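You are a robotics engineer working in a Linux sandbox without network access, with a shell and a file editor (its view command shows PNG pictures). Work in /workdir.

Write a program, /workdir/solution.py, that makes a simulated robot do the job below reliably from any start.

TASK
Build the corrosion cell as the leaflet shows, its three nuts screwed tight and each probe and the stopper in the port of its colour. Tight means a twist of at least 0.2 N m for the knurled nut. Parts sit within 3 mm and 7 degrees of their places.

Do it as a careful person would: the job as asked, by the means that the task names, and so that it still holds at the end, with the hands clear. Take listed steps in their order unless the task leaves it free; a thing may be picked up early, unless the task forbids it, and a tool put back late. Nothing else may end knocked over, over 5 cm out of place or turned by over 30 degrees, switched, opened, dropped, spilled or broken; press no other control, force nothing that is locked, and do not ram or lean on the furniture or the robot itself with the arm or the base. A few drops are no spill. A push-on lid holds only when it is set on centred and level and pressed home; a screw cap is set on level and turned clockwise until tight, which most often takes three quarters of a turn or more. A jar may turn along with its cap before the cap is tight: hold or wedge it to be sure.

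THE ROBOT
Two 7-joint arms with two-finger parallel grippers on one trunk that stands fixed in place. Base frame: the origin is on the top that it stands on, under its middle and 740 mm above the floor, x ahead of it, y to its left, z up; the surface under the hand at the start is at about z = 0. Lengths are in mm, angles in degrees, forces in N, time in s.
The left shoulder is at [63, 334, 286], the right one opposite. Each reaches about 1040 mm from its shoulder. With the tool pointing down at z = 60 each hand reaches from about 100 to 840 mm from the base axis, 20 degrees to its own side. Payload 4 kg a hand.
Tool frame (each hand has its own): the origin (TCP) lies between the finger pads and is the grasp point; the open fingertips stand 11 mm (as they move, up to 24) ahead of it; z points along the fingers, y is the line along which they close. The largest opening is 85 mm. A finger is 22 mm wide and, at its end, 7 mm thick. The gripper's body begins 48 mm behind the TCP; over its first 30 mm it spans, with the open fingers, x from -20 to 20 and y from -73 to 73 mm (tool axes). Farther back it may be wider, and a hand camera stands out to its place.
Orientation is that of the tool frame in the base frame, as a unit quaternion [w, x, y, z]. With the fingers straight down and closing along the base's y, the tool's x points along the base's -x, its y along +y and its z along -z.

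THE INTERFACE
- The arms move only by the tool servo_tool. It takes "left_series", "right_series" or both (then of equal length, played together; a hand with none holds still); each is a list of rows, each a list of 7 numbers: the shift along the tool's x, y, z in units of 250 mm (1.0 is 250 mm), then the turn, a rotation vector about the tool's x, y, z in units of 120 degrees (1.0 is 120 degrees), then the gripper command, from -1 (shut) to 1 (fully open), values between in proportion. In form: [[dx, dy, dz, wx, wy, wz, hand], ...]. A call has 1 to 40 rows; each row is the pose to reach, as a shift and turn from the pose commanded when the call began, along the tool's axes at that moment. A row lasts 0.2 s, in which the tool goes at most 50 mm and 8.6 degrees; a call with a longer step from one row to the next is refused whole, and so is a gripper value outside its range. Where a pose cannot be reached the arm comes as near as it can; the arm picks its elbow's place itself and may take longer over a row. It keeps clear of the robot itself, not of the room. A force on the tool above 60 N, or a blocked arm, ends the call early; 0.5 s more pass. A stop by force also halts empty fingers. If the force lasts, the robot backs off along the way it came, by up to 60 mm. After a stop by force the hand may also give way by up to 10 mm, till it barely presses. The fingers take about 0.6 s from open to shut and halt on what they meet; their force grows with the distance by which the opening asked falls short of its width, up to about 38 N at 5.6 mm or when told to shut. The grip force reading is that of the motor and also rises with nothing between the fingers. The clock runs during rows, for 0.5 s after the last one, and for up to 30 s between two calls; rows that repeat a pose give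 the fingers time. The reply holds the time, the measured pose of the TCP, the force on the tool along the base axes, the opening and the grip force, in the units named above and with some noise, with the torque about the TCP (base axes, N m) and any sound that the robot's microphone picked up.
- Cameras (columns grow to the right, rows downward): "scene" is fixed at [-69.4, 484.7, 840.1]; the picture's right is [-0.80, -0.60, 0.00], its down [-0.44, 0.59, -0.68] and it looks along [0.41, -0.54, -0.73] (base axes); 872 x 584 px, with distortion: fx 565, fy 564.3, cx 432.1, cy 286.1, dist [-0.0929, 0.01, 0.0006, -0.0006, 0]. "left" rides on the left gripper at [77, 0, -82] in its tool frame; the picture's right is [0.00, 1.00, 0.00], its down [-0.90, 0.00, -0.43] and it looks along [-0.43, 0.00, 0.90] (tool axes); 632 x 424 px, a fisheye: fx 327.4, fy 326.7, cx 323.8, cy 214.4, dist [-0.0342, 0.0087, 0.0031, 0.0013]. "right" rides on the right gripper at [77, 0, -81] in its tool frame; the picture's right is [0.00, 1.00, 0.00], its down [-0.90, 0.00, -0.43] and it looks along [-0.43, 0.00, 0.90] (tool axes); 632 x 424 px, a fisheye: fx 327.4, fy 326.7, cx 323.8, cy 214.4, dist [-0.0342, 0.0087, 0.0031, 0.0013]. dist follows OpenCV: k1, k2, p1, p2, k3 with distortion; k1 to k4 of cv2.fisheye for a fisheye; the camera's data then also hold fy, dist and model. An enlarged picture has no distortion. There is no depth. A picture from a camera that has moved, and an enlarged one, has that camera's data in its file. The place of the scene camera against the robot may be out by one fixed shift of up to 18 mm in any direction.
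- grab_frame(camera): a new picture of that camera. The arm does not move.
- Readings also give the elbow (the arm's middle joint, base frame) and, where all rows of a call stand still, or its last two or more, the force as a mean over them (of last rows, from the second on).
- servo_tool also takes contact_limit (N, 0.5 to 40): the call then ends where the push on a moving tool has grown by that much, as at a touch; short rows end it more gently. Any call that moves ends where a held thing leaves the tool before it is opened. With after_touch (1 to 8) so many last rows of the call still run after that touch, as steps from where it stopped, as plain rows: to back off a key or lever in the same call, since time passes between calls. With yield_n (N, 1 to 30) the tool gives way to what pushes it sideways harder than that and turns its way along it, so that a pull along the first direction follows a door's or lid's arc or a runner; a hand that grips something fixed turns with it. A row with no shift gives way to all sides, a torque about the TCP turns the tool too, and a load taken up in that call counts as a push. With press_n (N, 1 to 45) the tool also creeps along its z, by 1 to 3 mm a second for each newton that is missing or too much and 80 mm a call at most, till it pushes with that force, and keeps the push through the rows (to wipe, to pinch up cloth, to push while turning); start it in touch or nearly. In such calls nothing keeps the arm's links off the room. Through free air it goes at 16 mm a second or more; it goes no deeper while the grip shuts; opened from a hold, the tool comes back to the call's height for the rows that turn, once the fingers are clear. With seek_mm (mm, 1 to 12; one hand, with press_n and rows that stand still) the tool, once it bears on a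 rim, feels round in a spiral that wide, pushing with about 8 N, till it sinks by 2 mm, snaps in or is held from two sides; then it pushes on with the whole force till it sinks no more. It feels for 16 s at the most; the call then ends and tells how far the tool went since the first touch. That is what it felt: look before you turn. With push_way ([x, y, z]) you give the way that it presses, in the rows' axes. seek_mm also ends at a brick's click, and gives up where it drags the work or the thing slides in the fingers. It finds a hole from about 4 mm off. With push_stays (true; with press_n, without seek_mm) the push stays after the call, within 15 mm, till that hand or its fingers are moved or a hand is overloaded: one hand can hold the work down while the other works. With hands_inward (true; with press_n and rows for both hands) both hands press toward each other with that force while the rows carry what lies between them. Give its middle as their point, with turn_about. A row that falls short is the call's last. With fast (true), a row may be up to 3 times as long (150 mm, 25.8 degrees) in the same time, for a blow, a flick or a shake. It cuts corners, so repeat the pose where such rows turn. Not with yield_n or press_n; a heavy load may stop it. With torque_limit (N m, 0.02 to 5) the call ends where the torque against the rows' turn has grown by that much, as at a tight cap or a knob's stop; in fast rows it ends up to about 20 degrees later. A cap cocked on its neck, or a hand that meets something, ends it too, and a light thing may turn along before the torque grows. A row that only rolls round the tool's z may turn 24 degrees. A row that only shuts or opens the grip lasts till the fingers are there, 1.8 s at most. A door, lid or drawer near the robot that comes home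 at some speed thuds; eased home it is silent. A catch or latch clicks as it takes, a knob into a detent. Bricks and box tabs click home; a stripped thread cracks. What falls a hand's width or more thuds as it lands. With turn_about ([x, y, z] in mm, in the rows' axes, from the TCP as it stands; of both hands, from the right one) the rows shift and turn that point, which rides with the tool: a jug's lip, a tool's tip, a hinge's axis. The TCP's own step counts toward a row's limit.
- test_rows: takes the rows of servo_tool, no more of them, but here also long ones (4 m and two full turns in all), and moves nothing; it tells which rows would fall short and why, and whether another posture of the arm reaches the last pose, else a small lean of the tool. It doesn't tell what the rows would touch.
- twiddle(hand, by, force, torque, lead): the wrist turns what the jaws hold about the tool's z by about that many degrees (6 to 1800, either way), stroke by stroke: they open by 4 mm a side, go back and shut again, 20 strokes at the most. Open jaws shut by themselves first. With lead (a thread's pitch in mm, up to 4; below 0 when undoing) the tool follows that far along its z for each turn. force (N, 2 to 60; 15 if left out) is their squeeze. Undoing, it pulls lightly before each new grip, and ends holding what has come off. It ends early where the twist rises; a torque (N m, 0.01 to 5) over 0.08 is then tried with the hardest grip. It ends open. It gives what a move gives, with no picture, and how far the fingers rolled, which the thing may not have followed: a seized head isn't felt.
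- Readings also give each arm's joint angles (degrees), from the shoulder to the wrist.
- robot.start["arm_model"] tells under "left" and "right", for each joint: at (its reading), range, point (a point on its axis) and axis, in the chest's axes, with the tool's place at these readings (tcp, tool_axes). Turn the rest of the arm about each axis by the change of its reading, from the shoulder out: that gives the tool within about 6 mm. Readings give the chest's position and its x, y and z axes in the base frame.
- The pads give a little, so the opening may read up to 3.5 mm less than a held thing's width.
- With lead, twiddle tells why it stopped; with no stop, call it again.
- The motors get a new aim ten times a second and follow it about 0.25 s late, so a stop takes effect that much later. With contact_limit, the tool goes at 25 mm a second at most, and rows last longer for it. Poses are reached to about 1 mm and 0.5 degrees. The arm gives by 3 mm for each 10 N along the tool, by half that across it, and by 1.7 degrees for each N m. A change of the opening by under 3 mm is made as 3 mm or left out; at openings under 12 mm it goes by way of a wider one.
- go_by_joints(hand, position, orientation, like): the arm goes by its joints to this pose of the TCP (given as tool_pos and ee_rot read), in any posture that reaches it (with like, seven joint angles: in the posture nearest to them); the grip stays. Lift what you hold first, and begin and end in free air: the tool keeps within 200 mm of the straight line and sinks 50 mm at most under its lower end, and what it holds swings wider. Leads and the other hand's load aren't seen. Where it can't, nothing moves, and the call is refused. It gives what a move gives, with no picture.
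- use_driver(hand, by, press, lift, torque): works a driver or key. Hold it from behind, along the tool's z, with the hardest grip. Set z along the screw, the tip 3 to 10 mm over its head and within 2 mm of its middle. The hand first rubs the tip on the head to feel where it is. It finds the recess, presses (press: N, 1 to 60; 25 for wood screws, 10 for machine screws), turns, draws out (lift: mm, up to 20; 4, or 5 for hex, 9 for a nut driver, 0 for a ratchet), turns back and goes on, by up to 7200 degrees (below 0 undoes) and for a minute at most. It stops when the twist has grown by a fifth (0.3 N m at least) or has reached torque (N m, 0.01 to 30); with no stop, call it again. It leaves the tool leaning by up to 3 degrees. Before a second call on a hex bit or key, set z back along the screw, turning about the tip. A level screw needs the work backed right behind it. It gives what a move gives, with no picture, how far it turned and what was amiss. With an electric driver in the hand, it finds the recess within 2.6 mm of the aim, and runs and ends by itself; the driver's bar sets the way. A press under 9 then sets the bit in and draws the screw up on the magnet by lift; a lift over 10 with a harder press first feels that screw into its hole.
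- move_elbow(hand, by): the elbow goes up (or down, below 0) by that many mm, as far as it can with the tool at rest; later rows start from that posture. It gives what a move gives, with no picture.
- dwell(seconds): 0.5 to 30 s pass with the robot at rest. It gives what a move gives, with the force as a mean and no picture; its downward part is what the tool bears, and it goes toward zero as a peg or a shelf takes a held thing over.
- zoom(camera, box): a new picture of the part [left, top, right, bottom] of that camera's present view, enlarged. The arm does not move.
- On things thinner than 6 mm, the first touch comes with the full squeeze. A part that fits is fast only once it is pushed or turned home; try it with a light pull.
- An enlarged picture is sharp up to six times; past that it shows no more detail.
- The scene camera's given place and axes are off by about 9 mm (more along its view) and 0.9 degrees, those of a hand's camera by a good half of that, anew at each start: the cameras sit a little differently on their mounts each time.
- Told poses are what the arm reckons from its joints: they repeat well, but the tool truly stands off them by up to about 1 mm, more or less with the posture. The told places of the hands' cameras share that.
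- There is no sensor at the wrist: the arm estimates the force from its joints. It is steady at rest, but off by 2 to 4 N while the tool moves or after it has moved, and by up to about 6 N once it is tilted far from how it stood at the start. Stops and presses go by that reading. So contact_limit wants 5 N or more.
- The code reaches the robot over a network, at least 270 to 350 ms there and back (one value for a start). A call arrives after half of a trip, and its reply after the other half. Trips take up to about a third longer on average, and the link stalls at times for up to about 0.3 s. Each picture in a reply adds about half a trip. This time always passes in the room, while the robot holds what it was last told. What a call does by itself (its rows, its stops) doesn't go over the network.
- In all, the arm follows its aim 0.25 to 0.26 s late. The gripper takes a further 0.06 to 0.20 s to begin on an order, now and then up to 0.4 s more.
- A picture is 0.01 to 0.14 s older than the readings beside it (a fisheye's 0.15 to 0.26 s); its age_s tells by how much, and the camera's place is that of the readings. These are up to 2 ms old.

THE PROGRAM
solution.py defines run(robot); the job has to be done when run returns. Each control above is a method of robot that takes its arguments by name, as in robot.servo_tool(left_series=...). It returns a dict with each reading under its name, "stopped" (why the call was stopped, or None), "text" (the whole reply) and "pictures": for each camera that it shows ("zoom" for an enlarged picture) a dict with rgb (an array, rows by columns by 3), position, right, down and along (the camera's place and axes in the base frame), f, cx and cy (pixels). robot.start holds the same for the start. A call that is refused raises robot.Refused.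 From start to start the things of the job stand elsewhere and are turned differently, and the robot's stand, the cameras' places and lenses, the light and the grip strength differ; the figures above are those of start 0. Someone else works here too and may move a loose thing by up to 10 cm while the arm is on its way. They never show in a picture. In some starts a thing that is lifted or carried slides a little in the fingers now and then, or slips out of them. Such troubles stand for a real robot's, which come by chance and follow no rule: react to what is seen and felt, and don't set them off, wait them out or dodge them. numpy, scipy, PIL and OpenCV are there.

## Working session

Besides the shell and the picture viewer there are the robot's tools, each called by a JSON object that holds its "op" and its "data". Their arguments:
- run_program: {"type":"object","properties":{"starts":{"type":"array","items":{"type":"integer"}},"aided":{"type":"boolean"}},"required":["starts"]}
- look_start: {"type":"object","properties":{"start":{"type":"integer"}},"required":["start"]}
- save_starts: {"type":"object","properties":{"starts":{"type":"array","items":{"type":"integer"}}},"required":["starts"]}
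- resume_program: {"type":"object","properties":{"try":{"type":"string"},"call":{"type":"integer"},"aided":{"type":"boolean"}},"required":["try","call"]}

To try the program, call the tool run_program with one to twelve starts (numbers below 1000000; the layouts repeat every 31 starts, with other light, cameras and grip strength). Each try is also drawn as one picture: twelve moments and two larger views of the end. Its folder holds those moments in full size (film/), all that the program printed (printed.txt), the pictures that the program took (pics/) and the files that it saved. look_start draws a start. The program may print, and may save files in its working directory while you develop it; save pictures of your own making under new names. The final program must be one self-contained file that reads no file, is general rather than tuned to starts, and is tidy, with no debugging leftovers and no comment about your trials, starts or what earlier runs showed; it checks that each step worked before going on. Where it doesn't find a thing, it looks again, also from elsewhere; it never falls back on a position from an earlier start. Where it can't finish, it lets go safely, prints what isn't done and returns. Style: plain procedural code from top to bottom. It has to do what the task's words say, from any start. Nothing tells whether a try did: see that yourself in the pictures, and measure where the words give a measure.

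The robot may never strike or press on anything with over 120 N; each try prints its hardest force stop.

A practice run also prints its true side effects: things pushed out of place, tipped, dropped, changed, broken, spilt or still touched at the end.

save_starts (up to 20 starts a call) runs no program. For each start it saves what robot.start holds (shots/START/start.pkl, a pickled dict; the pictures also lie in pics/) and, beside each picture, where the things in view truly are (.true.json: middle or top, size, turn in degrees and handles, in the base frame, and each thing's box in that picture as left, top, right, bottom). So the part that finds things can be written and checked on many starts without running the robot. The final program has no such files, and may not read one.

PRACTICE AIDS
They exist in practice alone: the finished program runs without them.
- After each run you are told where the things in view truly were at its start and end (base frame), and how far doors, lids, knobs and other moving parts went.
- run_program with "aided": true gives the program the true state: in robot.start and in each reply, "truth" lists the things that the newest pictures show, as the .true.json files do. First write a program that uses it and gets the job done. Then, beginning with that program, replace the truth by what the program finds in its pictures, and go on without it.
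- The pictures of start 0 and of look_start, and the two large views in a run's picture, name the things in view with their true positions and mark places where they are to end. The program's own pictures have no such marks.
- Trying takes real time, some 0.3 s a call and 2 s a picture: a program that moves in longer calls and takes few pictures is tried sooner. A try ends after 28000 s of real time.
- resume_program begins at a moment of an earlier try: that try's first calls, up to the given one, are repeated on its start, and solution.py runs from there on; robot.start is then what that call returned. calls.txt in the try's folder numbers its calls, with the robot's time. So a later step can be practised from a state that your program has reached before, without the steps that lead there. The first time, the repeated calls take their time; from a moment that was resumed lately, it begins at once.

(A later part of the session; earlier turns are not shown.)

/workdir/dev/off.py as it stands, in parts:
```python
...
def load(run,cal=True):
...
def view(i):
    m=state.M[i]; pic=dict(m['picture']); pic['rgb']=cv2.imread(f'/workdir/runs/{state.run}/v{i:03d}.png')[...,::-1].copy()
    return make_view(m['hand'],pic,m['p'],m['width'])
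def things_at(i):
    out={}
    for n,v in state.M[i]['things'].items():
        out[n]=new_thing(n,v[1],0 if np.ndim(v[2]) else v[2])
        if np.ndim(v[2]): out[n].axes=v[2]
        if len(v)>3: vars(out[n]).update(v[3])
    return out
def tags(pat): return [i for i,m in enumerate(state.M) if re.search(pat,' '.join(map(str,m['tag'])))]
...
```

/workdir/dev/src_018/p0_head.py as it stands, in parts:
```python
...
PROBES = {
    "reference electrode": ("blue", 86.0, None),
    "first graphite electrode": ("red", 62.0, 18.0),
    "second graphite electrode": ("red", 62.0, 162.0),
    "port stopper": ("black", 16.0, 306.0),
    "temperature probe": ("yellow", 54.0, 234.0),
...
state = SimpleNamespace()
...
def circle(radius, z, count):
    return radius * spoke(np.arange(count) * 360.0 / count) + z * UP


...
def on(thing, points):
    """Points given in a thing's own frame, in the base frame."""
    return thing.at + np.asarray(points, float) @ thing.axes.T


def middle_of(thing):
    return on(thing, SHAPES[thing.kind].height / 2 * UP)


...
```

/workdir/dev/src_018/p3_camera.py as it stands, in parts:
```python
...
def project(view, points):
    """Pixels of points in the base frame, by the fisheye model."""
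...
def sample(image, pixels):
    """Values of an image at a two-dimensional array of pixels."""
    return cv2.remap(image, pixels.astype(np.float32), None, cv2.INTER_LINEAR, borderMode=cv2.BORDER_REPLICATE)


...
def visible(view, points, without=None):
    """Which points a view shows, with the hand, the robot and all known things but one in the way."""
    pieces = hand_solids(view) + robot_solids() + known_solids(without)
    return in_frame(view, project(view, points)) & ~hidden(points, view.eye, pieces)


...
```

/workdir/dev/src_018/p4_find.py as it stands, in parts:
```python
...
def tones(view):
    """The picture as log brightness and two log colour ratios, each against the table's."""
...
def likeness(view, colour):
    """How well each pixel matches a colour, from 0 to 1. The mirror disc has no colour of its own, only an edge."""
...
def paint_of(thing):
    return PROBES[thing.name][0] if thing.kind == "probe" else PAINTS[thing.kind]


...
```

View /workdir/pics/m.png

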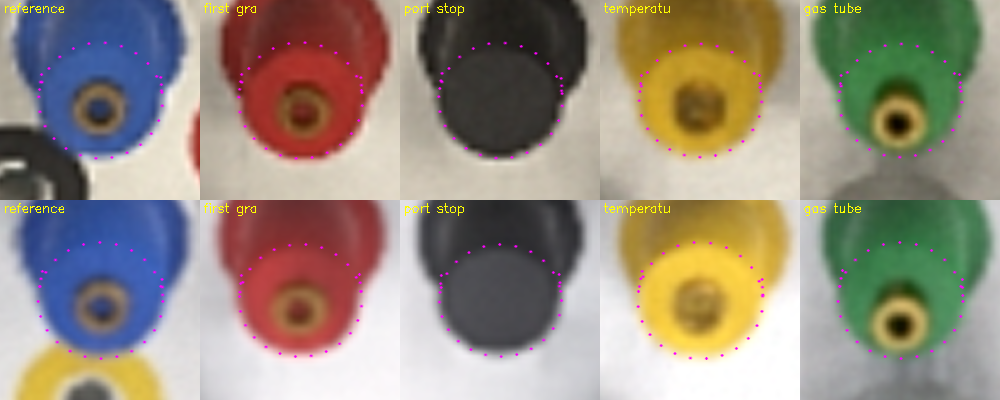

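```bash
cd /workdir && cat > /tmp/t7.py <<'E'
import sys; sys.path.insert(0,'/workdir/dev')
from off import *
import glob,collections
D=collections.defaultdict(list)
def share(th,v):
    pts=on(th,circle(6.3,26,24)); return (sample(likeness(v,paint_of(th)),project(v,pts)[None])>0.1).mean()
for d in sorted(glob.glob('/workdir/runs/01[48]_start*')):
  run=d.split('/')[-1]; load(run)
  for i in tags('survey')[:6]: state.things={}; tones(view(i))
  names=list(PROBES); ids={n:tags('after '+n)[:1] for n in names}
  if not all(ids.values()): continue
  final={n:things_at(ids[n][0])[n] for n in names}
  for k,n in enumerate(names):
    i=ids[n][0]; state.things=things_at(i); v=view(i); D[n[-9:],'in'].append(share(final[n],v))
    for m in names[k+1:k+2]:
        if visible(v,middle_of(final[m])[None])[0]: D[m[-9:],'empty'].append(share(final[m],v))
for k in sorted(D): print(k,np.sort(D[k]).round(2).tolist()[:5] if k[1]=='in' else np.sort(D[k]).round(2).tolist()[::-1][:5],len(D[k]))
E
python3 /tmp/t7.py; grep "gains\|fit lid" runs/018_start72/log.txt | sed -n '14,60p' | cut -c1-100 | awk '/gains/{print $2,$5,$7,$8; next} {print "     lid",$6,$7,$8,$9,$10,$11,$14}' | head -42
```

```text
('electrode', 'empty') [1.0, 1.0, 1.0, 1.0, 1.0] 34
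('electrode', 'in') [1.0, 1.0, 1.0, 1.0, 1.0] 51
('gas tube', 'empty') [0.62, 0.42, 0.38, 0.33, 0.33] 13
('gas tube', 'in') [0.71, 0.71, 0.71, 0.75, 0.79] 17
('t stopper', 'empty') [0.58, 0.46, 0.46, 0.46, 0.46] 10
('t stopper', 'in') [1.0, 1.0, 1.0, 1.0, 1.0] 17
('ure probe', 'empty') [0.67, 0.67, 0.42, 0.42, 0.42] 17
('ure probe', 'in') [0.75, 1.0, 1.0, 1.0, 1.0] 17
     lid [280.36, -39.31, 94.41] [-0.15, 0.04, -0.03] 0.86
     lid [280.33, -39.41, 94.15] [-0.03, -0.11, -0.26] 0.92
     lid [279.93, -39.45, 94.39] [-0.4, -0.04, 0.24] 0.93
     lid [280.0, -41.45, 94.34] [0.07, -2.0, -0.04] 0.93
     lid [278.79, -40.93, 93.92] [-1.2, 0.52, -0.42] 0.97
823 first False 1.66
     lid [279.04, -41.49, 93.91] [0.24, -0.56, -0.01] 0.97
     lid [278.98, -41.43, 93.91] [-0.06, 0.06, 0.0] 0.97
     lid [278.95, -41.16, 94.06] [-0.03, 0.27, 0.15] 0.99
     lid [279.54, -39.22, 94.37] [0.59, 1.95, 0.31] 0.94
     lid [279.6, -40.21, 93.97] [0.06, -0.99, -0.39] 0.99
990 third False 1.91
     lid [279.97, -39.79, 94.1] [0.36, 0.42, 0.13] 0.99
     lid [280.0, -40.43, 94.18] [0.03, -0.64, 0.08] 0.99
1037 second True 0.35
     lid [280.24, -41.38, 94.41] [0.23, -0.95, 0.24] 0.94
     lid [279.44, -41.51, 94.05] [-0.79, -0.13, -0.37] 0.98
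1092 first True 1.23
     lid [279.6, -39.01, 94.36] [0.15, 2.5, 0.31] 0.96
     lid [279.9, -39.68, 94.17] [0.31, -0.67, -0.19] 0.98
1143 third True 2.47
     lid [279.92, -39.67, 94.06] [0.02, 0.01, -0.11] 0.99
     lid [280.03, -40.07, 94.14] [0.11, -0.39, 0.09] 0.98
1180 second True 0.13
     lid [280.26, -41.33, 94.31] [0.23, -1.26, 0.16] 0.93
     lid [279.65, -41.55, 94.25] [-0.61, -0.22, -0.06] 0.96
1225 first True 1.40
     lid [279.68, -38.83, 94.45] [0.03, 2.72, 0.2] 0.96
     lid [279.66, -39.31, 94.19] [-0.02, -0.48, -0.25] 0.98
1269 third True 3.28
     lid [280.06, -39.59, 93.94] [0.41, -0.28, -0.25] 0.99
     lid [279.98, -39.91, 94.02] [-0.08, -0.32, 0.07] 0.97
1298 second True 0.57
     lid [280.07, -41.48, 94.34] [0.09, -1.57, 0.32] 0.94
     lid [278.85, -40.61, 93.9] [-1.22, 0.87, -0.44] 0.99
1341 first False 1.53
     lid [279.46, -39.18, 94.28] [0.62, 1.43, 0.38] 0.96
     lid [279.85, -39.59, 93.95] [0.39, -0.41, -0.33] 0.99
1378 third True 4.20
     lid [280.1, -41.25, 94.19] [0.25, -1.66, 0.24] 0.93
     lid [278.81, -40.94, 93.76] [-1.29, 0.32, -0.43] 0.99
1436 first False 1.67
```

```bash
cd /workdir && for s in 67 70 71 75 78 79 80; do echo "== $s"; grep "find_again\|## .* found \|left the tool" runs/018_start$s/log.txt | grep -v "gas tube" | sed 's/ F \[.*left the tool.*/ SLIP/; s/^## \([0-9]*\) [0-9]*/\1/; s/  */ /g' | cut -c1-90 | tr '\n' ';' | cut -c1-700; echo; done; awk '/find_again disc/{f=1} f' runs/018_start78/log.txt | grep "candidate\|found\|survey left -55\|truth" | cut -c1-140 | head -30
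```

```text
== 67
322 find_again cap;398 found cap [362.41, 236.25, 0.0] [0.0, 0.0, 1.0] 0.95;

== 70
 86 servo r [199.4, 343.1, 88.2] SLIP;229 find_again disc;290 found disc [206.4, 347.35, 1.6] [-0.01, -0.01, 1.0] 0.65;

== 71
 180 go_by l [533.6, 248.2, 211.7] SLIP;392 find_again lid;463 found lid [532.48, 253.66, 0.0] [0.0, 0.0, 1.0] 0.97;

== 75
 86 servo r [263.6, 239.9, 138.0] SLIP;233 find_again disc;453 found disc [263.13, 239.36, 0.0] [0.0, 0.0, 1.0] 0.79; 305 servo r [370.2, -380.3, 198.0] SLIP;733 find_again second nut;859 found second nut [373.76, -379.29, 0.0] [0.0, 0.0, 1.0] 0.88; 421 go_by r [226.5, 27.1, 197.3] SLIP;1065 find_again third nut;1142 found third nut [258.25, 50.1, 16.0] [0.0, -0.0, -1.0] 0.81;

== 78
 86 servo r [109.3, 104.2, 137.3] SLIP;229 find_again disc;453 found disc [100.51, 103.7, 0.0] [0.0, 0.0, 1.0] 0.75; 187 servo r [298.0, 9.9, 136.8] SLIP;487 find_again disc;560 found disc [272.42, 18.45, 18.41] [-0.16, 0.06, 0.98] 0.82;764 find_again cap;886 found cap [297.06, 8.81, 19.15] [-0.0, 0.0, 1.0] 0.84; 444 servo l [446.7, 279.9, 209.8] SLIP;1034 find_again lid;1110 found lid [448.46, 279.07, 0.0] [0.0, 0.0, 1.0] 0.99; 493 go_by l [449.7, 278.7, 211.4] SLIP;1163 find_again lid;1238 found lid [447.98, 277.9, 0.0] [0.0, 0.0, 1.0] 0.99;

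== 79
 145 servo l [312.3, 144.2, 163.5] SLIP;320 find_again cap;389 found cap [327.93, 243.58, 0.0] [0.0, 0.0, 1.0] 0.95;

== 80
 119 servo l [338.1, -136.4, 138.4] SLIP;284 find_again disc;360 found disc [352.19, -166.27, 17.13] [0.06, -0.12, 0.99] 0.82; 164 servo l [314.0, -37.3, 171.6] SLIP;399 find_again disc;475 found disc [342.04, -103.83, 17.49] [0.0, 0.15, 0.99] 0.89;

## 255 363 candidate disc [109.32, 104.15, 109.5] best [102.9, 111.72, 116.5] 0.25 0.15 241
## 255 364 candidate disc [297.0, 12.0, 10.0] best [295.54, 12.1, 17.0] 0.00 0.94 153
## 255 365 candidate disc [-138.0, -114.0, 0.0] best [-140.74, -121.5, 19.65] 90.00 0.69 36
## 255 366 candidate disc [444.0, -6.0, 0.0] best [441.41, -7.5, 19.65] 90.00 0.46 168
## 255 366 candidate disc [243.0, -297.0, 0.0] best [254.68, -312.71, 19.65] 90.00 0.48 172
## 255 367 candidate disc [99.0, 102.0, 0.0] best [100.86, 103.15, 7.0] 0.00 0.61 250
## 255 368 candidate disc [216.0, 15.0, 14.0] best [214.65, 14.01, 35.53] 98.06 0.58 282
## 303 411 candidate disc [297.0, 12.0, 10.0] best [299.91, 11.77, 20.09] 9.14 0.50 242
   REFUSED go_by_joints left position=[-148.87 -139.77 330.00] it found no way there; nothing moved
   REFUSED go_by_joints left position=[-148.87 -139.77 330.00] it found no way there; nothing moved
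   REFUSED go_by_joints left position=[-155.14 -107.61 330.00] it found no way there; nothing moved
   REFUSED go_by_joints left position=[-155.14 -107.61 330.00] it found no way there; nothing moved
   REFUSED go_by_joints left position=[-130.44 -138.64 330.00] it found no way there; nothing moved
   REFUSED go_by_joints left position=[-130.44 -138.64 330.00] it found no way there; nothing moved
   REFUSED go_by_joints left position=[-160.38 -125.32 330.00] it found no way there; nothing moved
   REFUSED go_by_joints left position=[-160.38 -125.32 330.00] it found no way there; nothing moved
   REFUSED go_by_joints left position=[-177.31 -203.74 330.00] it found no way there; nothing moved
   REFUSED go_by_joints left position=[-177.31 -203.74 330.00] it found no way there; nothing moved
## 362 466 candidate disc [-138.0, -114.0, 0.0] best [-140.89, -117.76, 19.65] 90.00 0.40 282
## 370 472 survey left -55
## 400 511 candidate disc [109.32, 104.15, 109.5] best [102.9, 111.72, 116.5] 0.25 0.15 241
## 400 512 candidate disc [99.0, 105.0, 0.0] best [100.14, 102.92, 9.11] 1.87 0.67 267
## 400 513 candidate disc [447.0, -9.0, 0.0] best [442.13, 1.4, 19.65] 90.00 0.28 217
## 400 514 candidate disc [510.0, -183.0, 0.0] best [520.16, -190.74, 19.65] 90.00 0.47 283
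## 400 515 candidate disc [510.0, -222.0, 0.0] best [520.98, -211.26, 19.65] 90.00 0.48 283
## 400 516 candidate disc [516.0, -183.0, 10.0] best [522.17, -187.09, 29.65] 90.00 0.51 278
## 453 560 candidate disc [99.0, 105.0, 0.0] best [100.51, 103.7, 7.0] 0.00 0.75 274
## 453 560 found disc [100.51, 103.7, 0.0] [0.0, 0.0, 1.0] 0.75
   truth 45 [([100.0, 104.0, 7.0], 85.0, 0, [0.0, 14.0])]
   truth 46 [([100.0, 104.0, 7.0], 85.0, 0, [0.0, 14.0])]
```

```bash
cd /workdir && grep -B16 "find_again cap" runs/018_start78/log.txt | grep -v view | cut -c1-210; grep -A12 "found cap" runs/018_start78/log.txt | grep "plan\|fit" | cut -c1-120; grep "touch .*nut" runs/018_start*/log.txt | sed 's/.*touch//' | awk '{print $NF}' | tr -d ']' | sort -n | tr '\n' ' '
```

```text
## 753 907 over cap
   truth 75 [([298.0, 10.0, 115.0], -152.0, 0, [109.0, 121.0])]
## 754 910 fit cap [298.13, 10.17, 110.04] [0.2, -0.17, 0.1] -70.24 0.26 0.86
## 754 910 fit base [298.18, 9.99, 0.38] [0.21, -0.0, 0.32] -87.66 0.00 0.97
   318 servo l [297.3, 10.5, 61.2] F [0.5, -1.1, 0.1] Tz 0.18 w 51.8 33.5 j [54, 33, 2, 115, -2, 32, -1] {'contact_limit': 12} 
## 759 916 enter cap (0, 0)
   truth 76 [([298.0, 10.0, 44.0], -152.0, 0, [37.0, 50.0])]
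## 760 919 fit cap [297.77, 10.13, 38.77] [0.14, -0.13, 0.33] -70.24 0.26 0.91
## 760 919 fit base [297.91, 9.67, 0.15] [-0.28, -0.32, -0.24] -87.72 0.00 0.96
   321 servo l [298.2, 10.5, 54.6] F [1.0, 0.7, 5.7] Tz 0.17 w 0.0 19.1 j [54, 34, 2, 115, -2, 31, -1] {'contact_limit': 8} ["stopped in row 6 (left hand): the force on the tool changed by as much as was asked;
## 763 922 touch cap [0.8, 0.55, 12.82]
   truth 77 [([298.0, 9.0, 25.0], -163.0, 0, [19.0, 31.0])]
## 764 927 after cap
## 764 927 find_again cap
## 886 1047 plan cap {lean=0 tip=0.00 side=1 skew=0 width=51.50 hand=right take=60.00 leave=60.00 goal={name=cap kind=ca
## 901 1060 fit cap [297.16, 8.77, 19.15] [0.09, -0.04, 0.0] -70.09 0.00 0.84
-2.41 -1.08 -1.06 -0.75 -0.48 -0.45 -0.42 -0.31 -0.31 -0.24 -0.17 -0.13 -0.13 -0.12 -0.08 -0.08 -0.03 -0.02 0.02 0.03 0.06 0.07 0.07 0.1 0.15 0.22 0.26 0.34 0.36 0.39 0.45 0.7 1.71 8.76 8.93 9.29 9.35 9.48 9.73 9.83 9.92 10.0 10.09 10.6 11.0 
```

```bash
cd /workdir && wc -l src/*.py && cat build.sh && cat dev/sub.py && cat src/p0_head.py src/p1_motion.py
```

```text
  204 src/p0_head.py
  163 src/p1_motion.py
  317 src/p2_plan.py
  324 src/p3_camera.py
  353 src/p4_find.py
  391 src/p5_task.py
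 1752 total
#!/bin/bash
# build.sh dev | final
cd /workdir
python3 - "$1" <<'PY'
import sys,re
parts=[open('src/'+f).read().strip('\n') for f in ('p0_head.py','p1_motion.py','p2_plan.py','p3_camera.py','p4_find.py','p5_task.py')]
s='\n\n\n'.join(parts)+'\n'
if sys.argv[1]=='final': s=''.join(l for l in s.splitlines(True) if not re.match(r'\s*(note|peek)\(',l))
else: s+=open('dev/log.py').read()
open('solution.py','w').write(s)
PY
python3 -c "import ast;ast.parse(open('/workdir/solution.py').read())"; python3 -m pyflakes solution.py 2>/dev/null | head; wc -l solution.py
def sub(f,a,b):
    s=open('/workdir/src/'+f).read(); assert s.count(a)==1,(f,a,s.count(a)); open('/workdir/src/'+f,'w').write(s.replace(a,b))
def between(f,a,b,new):
    s=open('/workdir/src/'+f).read(); i=s.index(a); j=s.index(b,i) if b else len(s); open('/workdir/src/'+f,'w').write(s[:i]+new+s[j:])
"""Builds the corrosion cell: disc, cap, tube, lid, three nuts, then the probes and the stopper.

Lengths are in mm and angles in degrees, in the base frame unless noted. A hand's heading is the
bearing of its camera side; its lean tips the wrist toward that side. A thing's place is the middle
of its foot (for a probe, of the foot of its handle).
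"""
import itertools
import math
from types import SimpleNamespace

import cv2
import numpy as np
from scipy import ndimage
from scipy.optimize import least_squares
from scipy.spatial import ConvexHull
from scipy.spatial.transform import Rotation

# The robot.
HANDS = ("left", "right")
SIDE = {"left": 1, "right": -1}
SHOULDER = {"left": np.array([60.0, 330.0, 286.0]), "right": np.array([60.0, -330.0, 286.0])}
UPPER_ARM, FOREARM, WRIST_TO_TCP = 420.8, 314.3, 309.4
CAMERA_PLACE = np.array([77.0, 0.0, -81.7])
CAMERA_AXES = Rotation.from_matrix([[0, -0.9026, -0.4305], [1, 0, 0], [0, -0.4305, 0.9026]]).as_matrix()
UP = np.array([0.0, 0.0, 1.0])
TRAVEL_HEIGHT, HOVER = 330.0, 120.0
NUDGES = ((0, 0), (0, 0), (1.5, 0), (-1.5, 0), (0, 1.5), (0, -1.5), (3, 0), (-3, 0))
HEADINGS = np.arange(-180.0, 180.0, 10.0)
LEANS, TIPPING_LEANS = (0, 8, -8, 15, -15, 25, -25, 35, -35, 45, -45, -55), range(-75, 50, 5)
SKEWS = {"tube": (90,), "probe": (20, -20, 40, -40)}
SWEEPS = ((340, 0), (260, 60), (480, -60))
MAP_STEP = 3.0
MAP_X, MAP_Y = np.arange(-150.0, 750.0, MAP_STEP), np.arange(-675.0, 720.0, MAP_STEP)

# The kit. width: between the pads; gap: from the foot up to the fingertips; wall: from the axis to the grip;
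# slant: the most that the fingers may stand off the axis; lies: the tilts at which it rests and can be told apart.
SHAPES = {
    "disc": SimpleNamespace(radius=19.65, height=14.0, width=40.0, gap=5.0, wall=0.0, slant=55, lies=(0, 90)),
    "cap": SimpleNamespace(radius=25.8, height=12.0, width=51.5, gap=3.0, wall=0.0, slant=180, lies=(0, 90, 180)),
    "tube": SimpleNamespace(radius=55.2, height=80.0, width=5.0, gap=56.0, wall=52.6, slant=37, lies=(0, 90)),
    "lid": SimpleNamespace(radius=83.4, height=30.0, width=27.3, gap=14.0, wall=0.0, slant=55, lies=(0,)),
    "nut": SimpleNamespace(radius=12.9, height=16.0, width=26.5, gap=3.0, wall=0.0, slant=180, lies=(0, 90, 180)),
    "probe": SimpleNamespace(radius=8.15, height=26.0, width=16.8, gap=5.0, wall=0.0, slant=100, lies=(0, 90)),
}
SEAT_HEIGHT = {"disc": 14.0, "cap": 19.0, "tube": 14.0, "lid": 94.0, "nut": 110.0}
ENTRY = {"disc": 4.0, "cap": 9.0, "tube": 12.0, "lid": 27.0, "nut": 11.0}
PITCH, THREAD, TIGHT = 1.0, 6.0, 0.2
PLATE_HALF, PLATE_TOP, RING_RADIUS, RING_TOP = 85.0, 14.0, 24.7, 17.3
STUD_RADIUS, STUD_BEARINGS, STUD_TOP = 68.5, (90.0, 200.0, 340.0), 121.0
LID_THICKNESS, LID_FLAT, BOSS_RADIUS, PORT_RADIUS = 10.0, 65.8, 13.5, 35.9
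PAINT_RADIUS, PAINT_RISE, STUD_HOLE, TUBE_BORE = 12.3, 1.7, 3.4, 50.1
HUB_RADIUS, HUB_HEIGHT, ROD_RADIUS = 6.5, 5.0, 3.3
BORES = {"cap": 11.9, "nut": 3.0}
RECESSES = {"cap": ((21.1, 0.0), (11.9, 10.0)), "nut": ((3.4, 0.0),)}  # The rings seen from below: radius and height.
HOLDER_HALF, HOLDER_TOP = (82.0, 50.3), 100.0
LEAFLET_HALF, LEAFLET_DEPTH, LEAFLET_TOP = 210.0, 145.0, 264.0
FIXTURES = ("leaflet", "base", "holder")
NUTS = ("first nut", "second nut", "third nut")
# In the leaflet's order: colour, length of rod under the handle, bearing of the port on the lid (None: the boss).
PROBES = {
    "reference electrode": ("blue", 86.0, None),
    "first graphite electrode": ("red", 62.0, 18.0),
    "second graphite electrode": ("red", 62.0, 162.0),
    "port stopper": ("black", 16.0, 306.0),
    "temperature probe": ("yellow", 54.0, 234.0),
    "gas tube": ("green", 70.0, 90.0),
}

# Colours against the table's: middle and spread of log brightness, log red over green and log blue over green.
COLOURS = {
    "plate": ((-0.66, 0.03, 0.01), (0.22, 0.04, 0.04)),
    "grey": ((-0.33, 0.01, 0.03), (0.1, 0.03, 0.03)),
    "white": ((0.45, 0.02, -0.02), (0.15, 0.04, 0.04)),
    "cream": ((0.03, 0.04, -0.06), (0.25, 0.025, 0.02)),
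    "teal": ((-0.2, -0.11, 0.02), (0.25, 0.04, 0.035)),
    "brass": ((0.0, 0.2, -0.62), (0.7, 0.15, 0.2)),
    "orange": ((-0.16, 0.66, -0.87), (0.5, 0.14, 0.25)),
    "red": ((-0.6, 1.1, -0.15), (0.6, 0.35, 0.2)),
    "green": ((-0.8, -0.73, -0.64), (0.6, 0.28, 0.2)),
    "yellow": ((-0.2, 0.24, -1.3), (0.6, 0.12, 0.35)),
    "blue": ((-0.5, -0.38, 0.54), (0.6, 0.22, 0.18)),
    "black": ((-1.25, 0.04, 0.0), (0.35, 0.08, 0.08)),
}
PAINTS = {"disc": "edge", "cap": "orange", "tube": "teal", "lid": "white", "nut": "brass"}
# The share of a thing's edges that a picture must bear out.
LEAST_SUPPORT = {"base": 0.55, "holder": 0.4, "leaflet": 0.3, "lid": 0.45, "tube": 0.2, "disc": 0.42, "cap": 0.5, "nut": 0.47, "probe": 0.4}
UPENDED_BONUS = {"cap": -0.05, "nut": 0.12}  # A nut on its head still shows most of an upright one's edges.

state = SimpleNamespace()


class Unfinished(Exception):
    """The job cannot go on."""


# ---------------------------------------------------------------- geometry

def turn(axis, degrees):
    return cv2.Rodrigues(np.asarray(axis, float) * math.radians(degrees))[0]


def rotvec(R):
    return Rotation.from_matrix(R).as_rotvec(degrees=True)


def wrap(degrees):
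    return (degrees + 180.0) % 360.0 - 180.0


def bearing(v):
    return math.degrees(math.atan2(v[1], v[0]))


def spoke(degrees):
    """Level unit vectors at these bearings."""
    a = np.radians(degrees)
    return np.stack([np.cos(a), np.sin(a), np.zeros_like(a)], -1)


def apart(a, b):
    """Distance as seen from above."""
    return math.hypot(a[0] - b[0], a[1] - b[1])


def level_with(p, z):
    return np.array([p[0], p[1], z], float)


def circle(radius, z, count):
    return radius * spoke(np.arange(count) * 360.0 / count) + z * UP


def drum(radius, low, high, count):
    return np.vstack([circle(radius, low, count), circle(radius, high, count)])


def lid_rim(z, count):
    return np.maximum(circle(SHAPES["lid"].radius, z, count), [-math.inf, -LID_FLAT, -math.inf])


def grid(xs, ys, zs):
    return np.stack(np.meshgrid(xs, ys, zs, indexing="ij"), -1).reshape(-1, 3).astype(float)


def new_thing(name, at, yaw=0.0):
    kind = "nut" if name in NUTS else "probe" if name in PROBES else name
    return SimpleNamespace(name=name, kind=kind, at=np.array(at, float), axes=turn(UP, yaw), in_port=False)


def copy_of(thing):
    return SimpleNamespace(**vars(thing))


def yaw_of(thing):
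    return bearing(thing.axes[:, 0])


def tilt_of(thing):
    return math.degrees(math.acos(np.clip(thing.axes[2, 2], -1, 1)))


def lie_of(thing):
    """0 for a thing that stands about upright, 180 for one on its head, else 90."""
    return 0 if tilt_of(thing) < 20 else 180 if tilt_of(thing) > 160 else 90


def righting(axis):
    """The small turn that sets an axis straight up, level or straight down, whichever is nearest."""
    nearest = max((UP, -UP, spoke(bearing(axis))), key=lambda way: way @ axis)
    return turn(np.cross(axis, nearest), math.degrees(1))


def on(thing, points):
    """Points given in a thing's own frame, in the base frame."""
    return thing.at + np.asarray(points, float) @ thing.axes.T


def middle_of(thing):
    return on(thing, SHAPES[thing.kind].height / 2 * UP)


def rod_of(name):
    return PROBES[name][1] if name in PROBES else 0.0


def underside(thing, up=UP):
    """How far down a round thing reaches, but for its rod."""
    shape, cosine = SHAPES[thing.kind], np.clip(thing.axes[:, 2] @ up, -1, 1)
    return thing.at @ up + min(0.0, shape.height * cosine) - shape.radius * math.sqrt(1 - cosine ** 2)


def laid(name, place, tilt, toward=0.0, yaw=None):
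    """A thing that rests on a place, with its top tilted toward a bearing."""
    thing = new_thing(name, place, toward if yaw is None else yaw)
    if tilt:
        thing.axes = turn(spoke(toward + 90), tilt) @ thing.axes
        thing.at = thing.at + place - level_with(middle_of(thing), underside(thing))
    return thing


def upended(thing):
    other = copy_of(thing)
    other.at, other.axes = on(thing, SHAPES[thing.kind].height * UP), thing.axes @ turn([0, 1, 0], 180)
    return other
# ---------------------------------------------------------------- moving the arms

def tool_axes(heading, lean=0.0):
    return turn(UP, heading) @ np.diag([1.0, -1.0, -1.0]) @ turn([0, 1, 0], -lean)


def heading_of(R):
    return bearing(R[:, 1]) + 90.0


def fingertip(width):
    """How far the fingertips stand ahead of the TCP at this opening."""
    return math.sqrt(57.5 ** 2 - (width / 2 - 5.5) ** 2) - 33.0


def wrist_of(hand, p, R):
    """From the shoulder to the wrist, with the tool in that pose."""
    return p - WRIST_TO_TCP * R[:, 2] - SHOULDER[hand]


def twist_of(hand, p, R):
    """The hand's heading against the way in which its arm points."""
    return wrap(heading_of(R) - bearing(wrist_of(hand, p, R)))


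def posture(hand, p, R):
    """Joint angles that put the tool there with the elbow up."""
    wrist = wrist_of(hand, p, R)
    d, azimuth = np.linalg.norm(wrist), bearing(wrist)
    a, b = UPPER_ARM, FOREARM
    elbow = math.degrees(math.acos(np.clip((d * d - a * a - b * b) / (2 * a * b), -1, 1)))
    pitch = math.degrees(math.acos(wrist[2] / d) - math.acos(np.clip((a * a + d * d - b * b) / (2 * a * d), -1, 1)))
    M = (turn(UP, azimuth) @ turn([0, 1, 0], pitch + elbow)).T @ R @ turn(UP, 180)
    roll = (bearing(M[:, 2]) + 90) % 180 - 90
    M = turn(UP, -roll) @ M
    bend, spin = math.degrees(math.atan2(M[0, 2], M[2, 2])), math.degrees(math.atan2(M[1, 0], M[1, 1]))
    s = SIDE[hand]
    return np.array([-s * azimuth, pitch, 0.0, elbow, s * roll, bend, s * spin])


def ask(method, **arguments):
    reply = getattr(state.robot, method)(**arguments)
    if "clock" in reply:
        state.now = reply
    return reply


def tool_pose(hand):
    w, x, y, z = state.now[hand + "_ee_rot"]
    return np.array(state.now[hand + "_tool_pos"], float), Rotation.from_quat([x, y, z, w]).as_matrix()


def track(hand, p, R, sure):
    """Keeps up the estimate of the pose last commanded, from which the next rows count."""
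    measured_p, measured_R = tool_pose(hand)
    shift, twist = measured_p - p, rotvec(measured_R @ R.T)
    if not sure or np.linalg.norm(shift) > 1.5 or np.linalg.norm(twist) > 0.8:
        state.aim[hand], state.trust[hand] = (measured_p, measured_R), 1
        return
    n = state.trust[hand] = min(state.trust[hand] + 1, 4)
    state.aim[hand] = (p + shift / n, turn(twist, 1 / n) @ R)


def rows_to(hand, poses):
    p0, R0 = state.aim[hand]
    return np.array([[*(R0.T @ (p - p0) / 250), *(rotvec(R0.T @ R) / 120), state.grip[hand]] for p, R in poses]).tolist()


def play(hand, poses, **options):
    """Goes through the poses, in calls short enough to turn by less than half a turn."""
    for first in range(0, len(poses), 24):
        chunk = poses[first:first + 24]
        reply = ask("servo_tool", **{hand + "_series": rows_to(hand, chunk)}, **options)
        track(hand, *chunk[-1], sure=not reply["stopped"] and "press_n" not in options)
        if reply["stopped"]:
            break
    return reply


def steps(first, last, step):
    """Poses along the straight line from one pose to another."""
    (p0, R0), (p, R) = first, last
    twist = rotvec(R @ R0.T)
    n = max(1, math.ceil(np.linalg.norm(p - p0) / step), math.ceil(np.linalg.norm(twist) / 7))
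    return [(p0 + (p - p0) * k / n, turn(twist, k / n) @ R0) for k in range(1, n + 1)]


def move(hand, p, R=None, step=30.0, **options):
    poses = steps(state.aim[hand], (p, state.aim[hand][1] if R is None else R), step)
    return play(hand, poses + poses[-1:], **options)


def set_opening(hand, width):
    state.grip[hand] = float(np.clip(width / 42.5 - 1, -1, 1))
    return play(hand, [state.aim[hand]] * 2)


def opening(hand):
    return float(state.now[hand + "_width"])


def around(hand, outward, radius, z, twist=0.0, lean=0.0):
    """A pose in polar terms about the hand's shoulder; outward is the angle away from the other arm."""
    azimuth = outward * SIDE[hand]
    return SHOULDER[hand] * [1, 1, 0] + radius * spoke(azimuth) + z * UP, tool_axes(azimuth + twist, lean)


def swing(hand, p, R):
    """Goes by the joints, which also puts the elbow up again. Both ends must be high in free air."""
    x, y, z, w = Rotation.from_matrix(R).as_quat().tolist()
    try:
        reply = ask("go_by_joints", hand=hand, position=p.tolist(), orientation=[w, x, y, z], like=posture(hand, p, R).tolist())
    except state.robot.Refused:
        return False
    state.trust[hand] = 4
    track(hand, p, R, sure=not reply["stopped"])
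    return np.linalg.norm(tool_pose(hand)[0] - p) < 10


def within_reach(hand, p, R):
    """The pose, moved toward or away from the shoulder as far as the arm's length calls for."""
    wrist = wrist_of(hand, p, R)
    radius, (least, most) = math.hypot(wrist[0], wrist[1]), np.sqrt(np.maximum(np.array([260.0, 715.0]) ** 2 - wrist[2] ** 2, 0.0))
    return p + (np.clip(radius, least, most) - radius) * spoke(bearing(wrist)), R


def overhead(hand, p, R):
    """The upright pose at travelling height over a lower one."""
    if p[2] > TRAVEL_HEIGHT - 5:
        return p, R
    return within_reach(hand, level_with(p, TRAVEL_HEIGHT), tool_axes(heading_of(R)))


def rise(hand):
    if state.aim[hand][0][2] < TRAVEL_HEIGHT - 5:
        move(hand, *overhead(hand, *state.aim[hand]), step=40)


def park(hand):
    if not state.parked[hand]:
        rise(hand)
        state.parked[hand] = swing(hand, *around(hand, 40, 350, 420))


def travel(hand, p, R):
    """Takes an empty hand up, over everything on the table and down to the pose. The other arm stands aside."""
    park(HANDS[1 - HANDS.index(hand)])
    rise(hand)
    state.parked[hand] = False
    top = overhead(hand, p, R)
    if not swing(hand, *top) and not (swing(hand, *around(hand, -10, 380, 400)) and swing(hand, *top)):
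        return False
    if p[2] < top[0][2]:
        move(hand, p, R, step=40)
    return np.linalg.norm(tool_pose(hand)[0] - p) < 10


def reaches(hand, p, R):
    """Asks the robot whether a straight line from here ends at that pose."""
    reply = ask("test_rows", **{hand + "_series": rows_to(hand, [(p, R)])})
    return "fall short" not in reply["text"]
```

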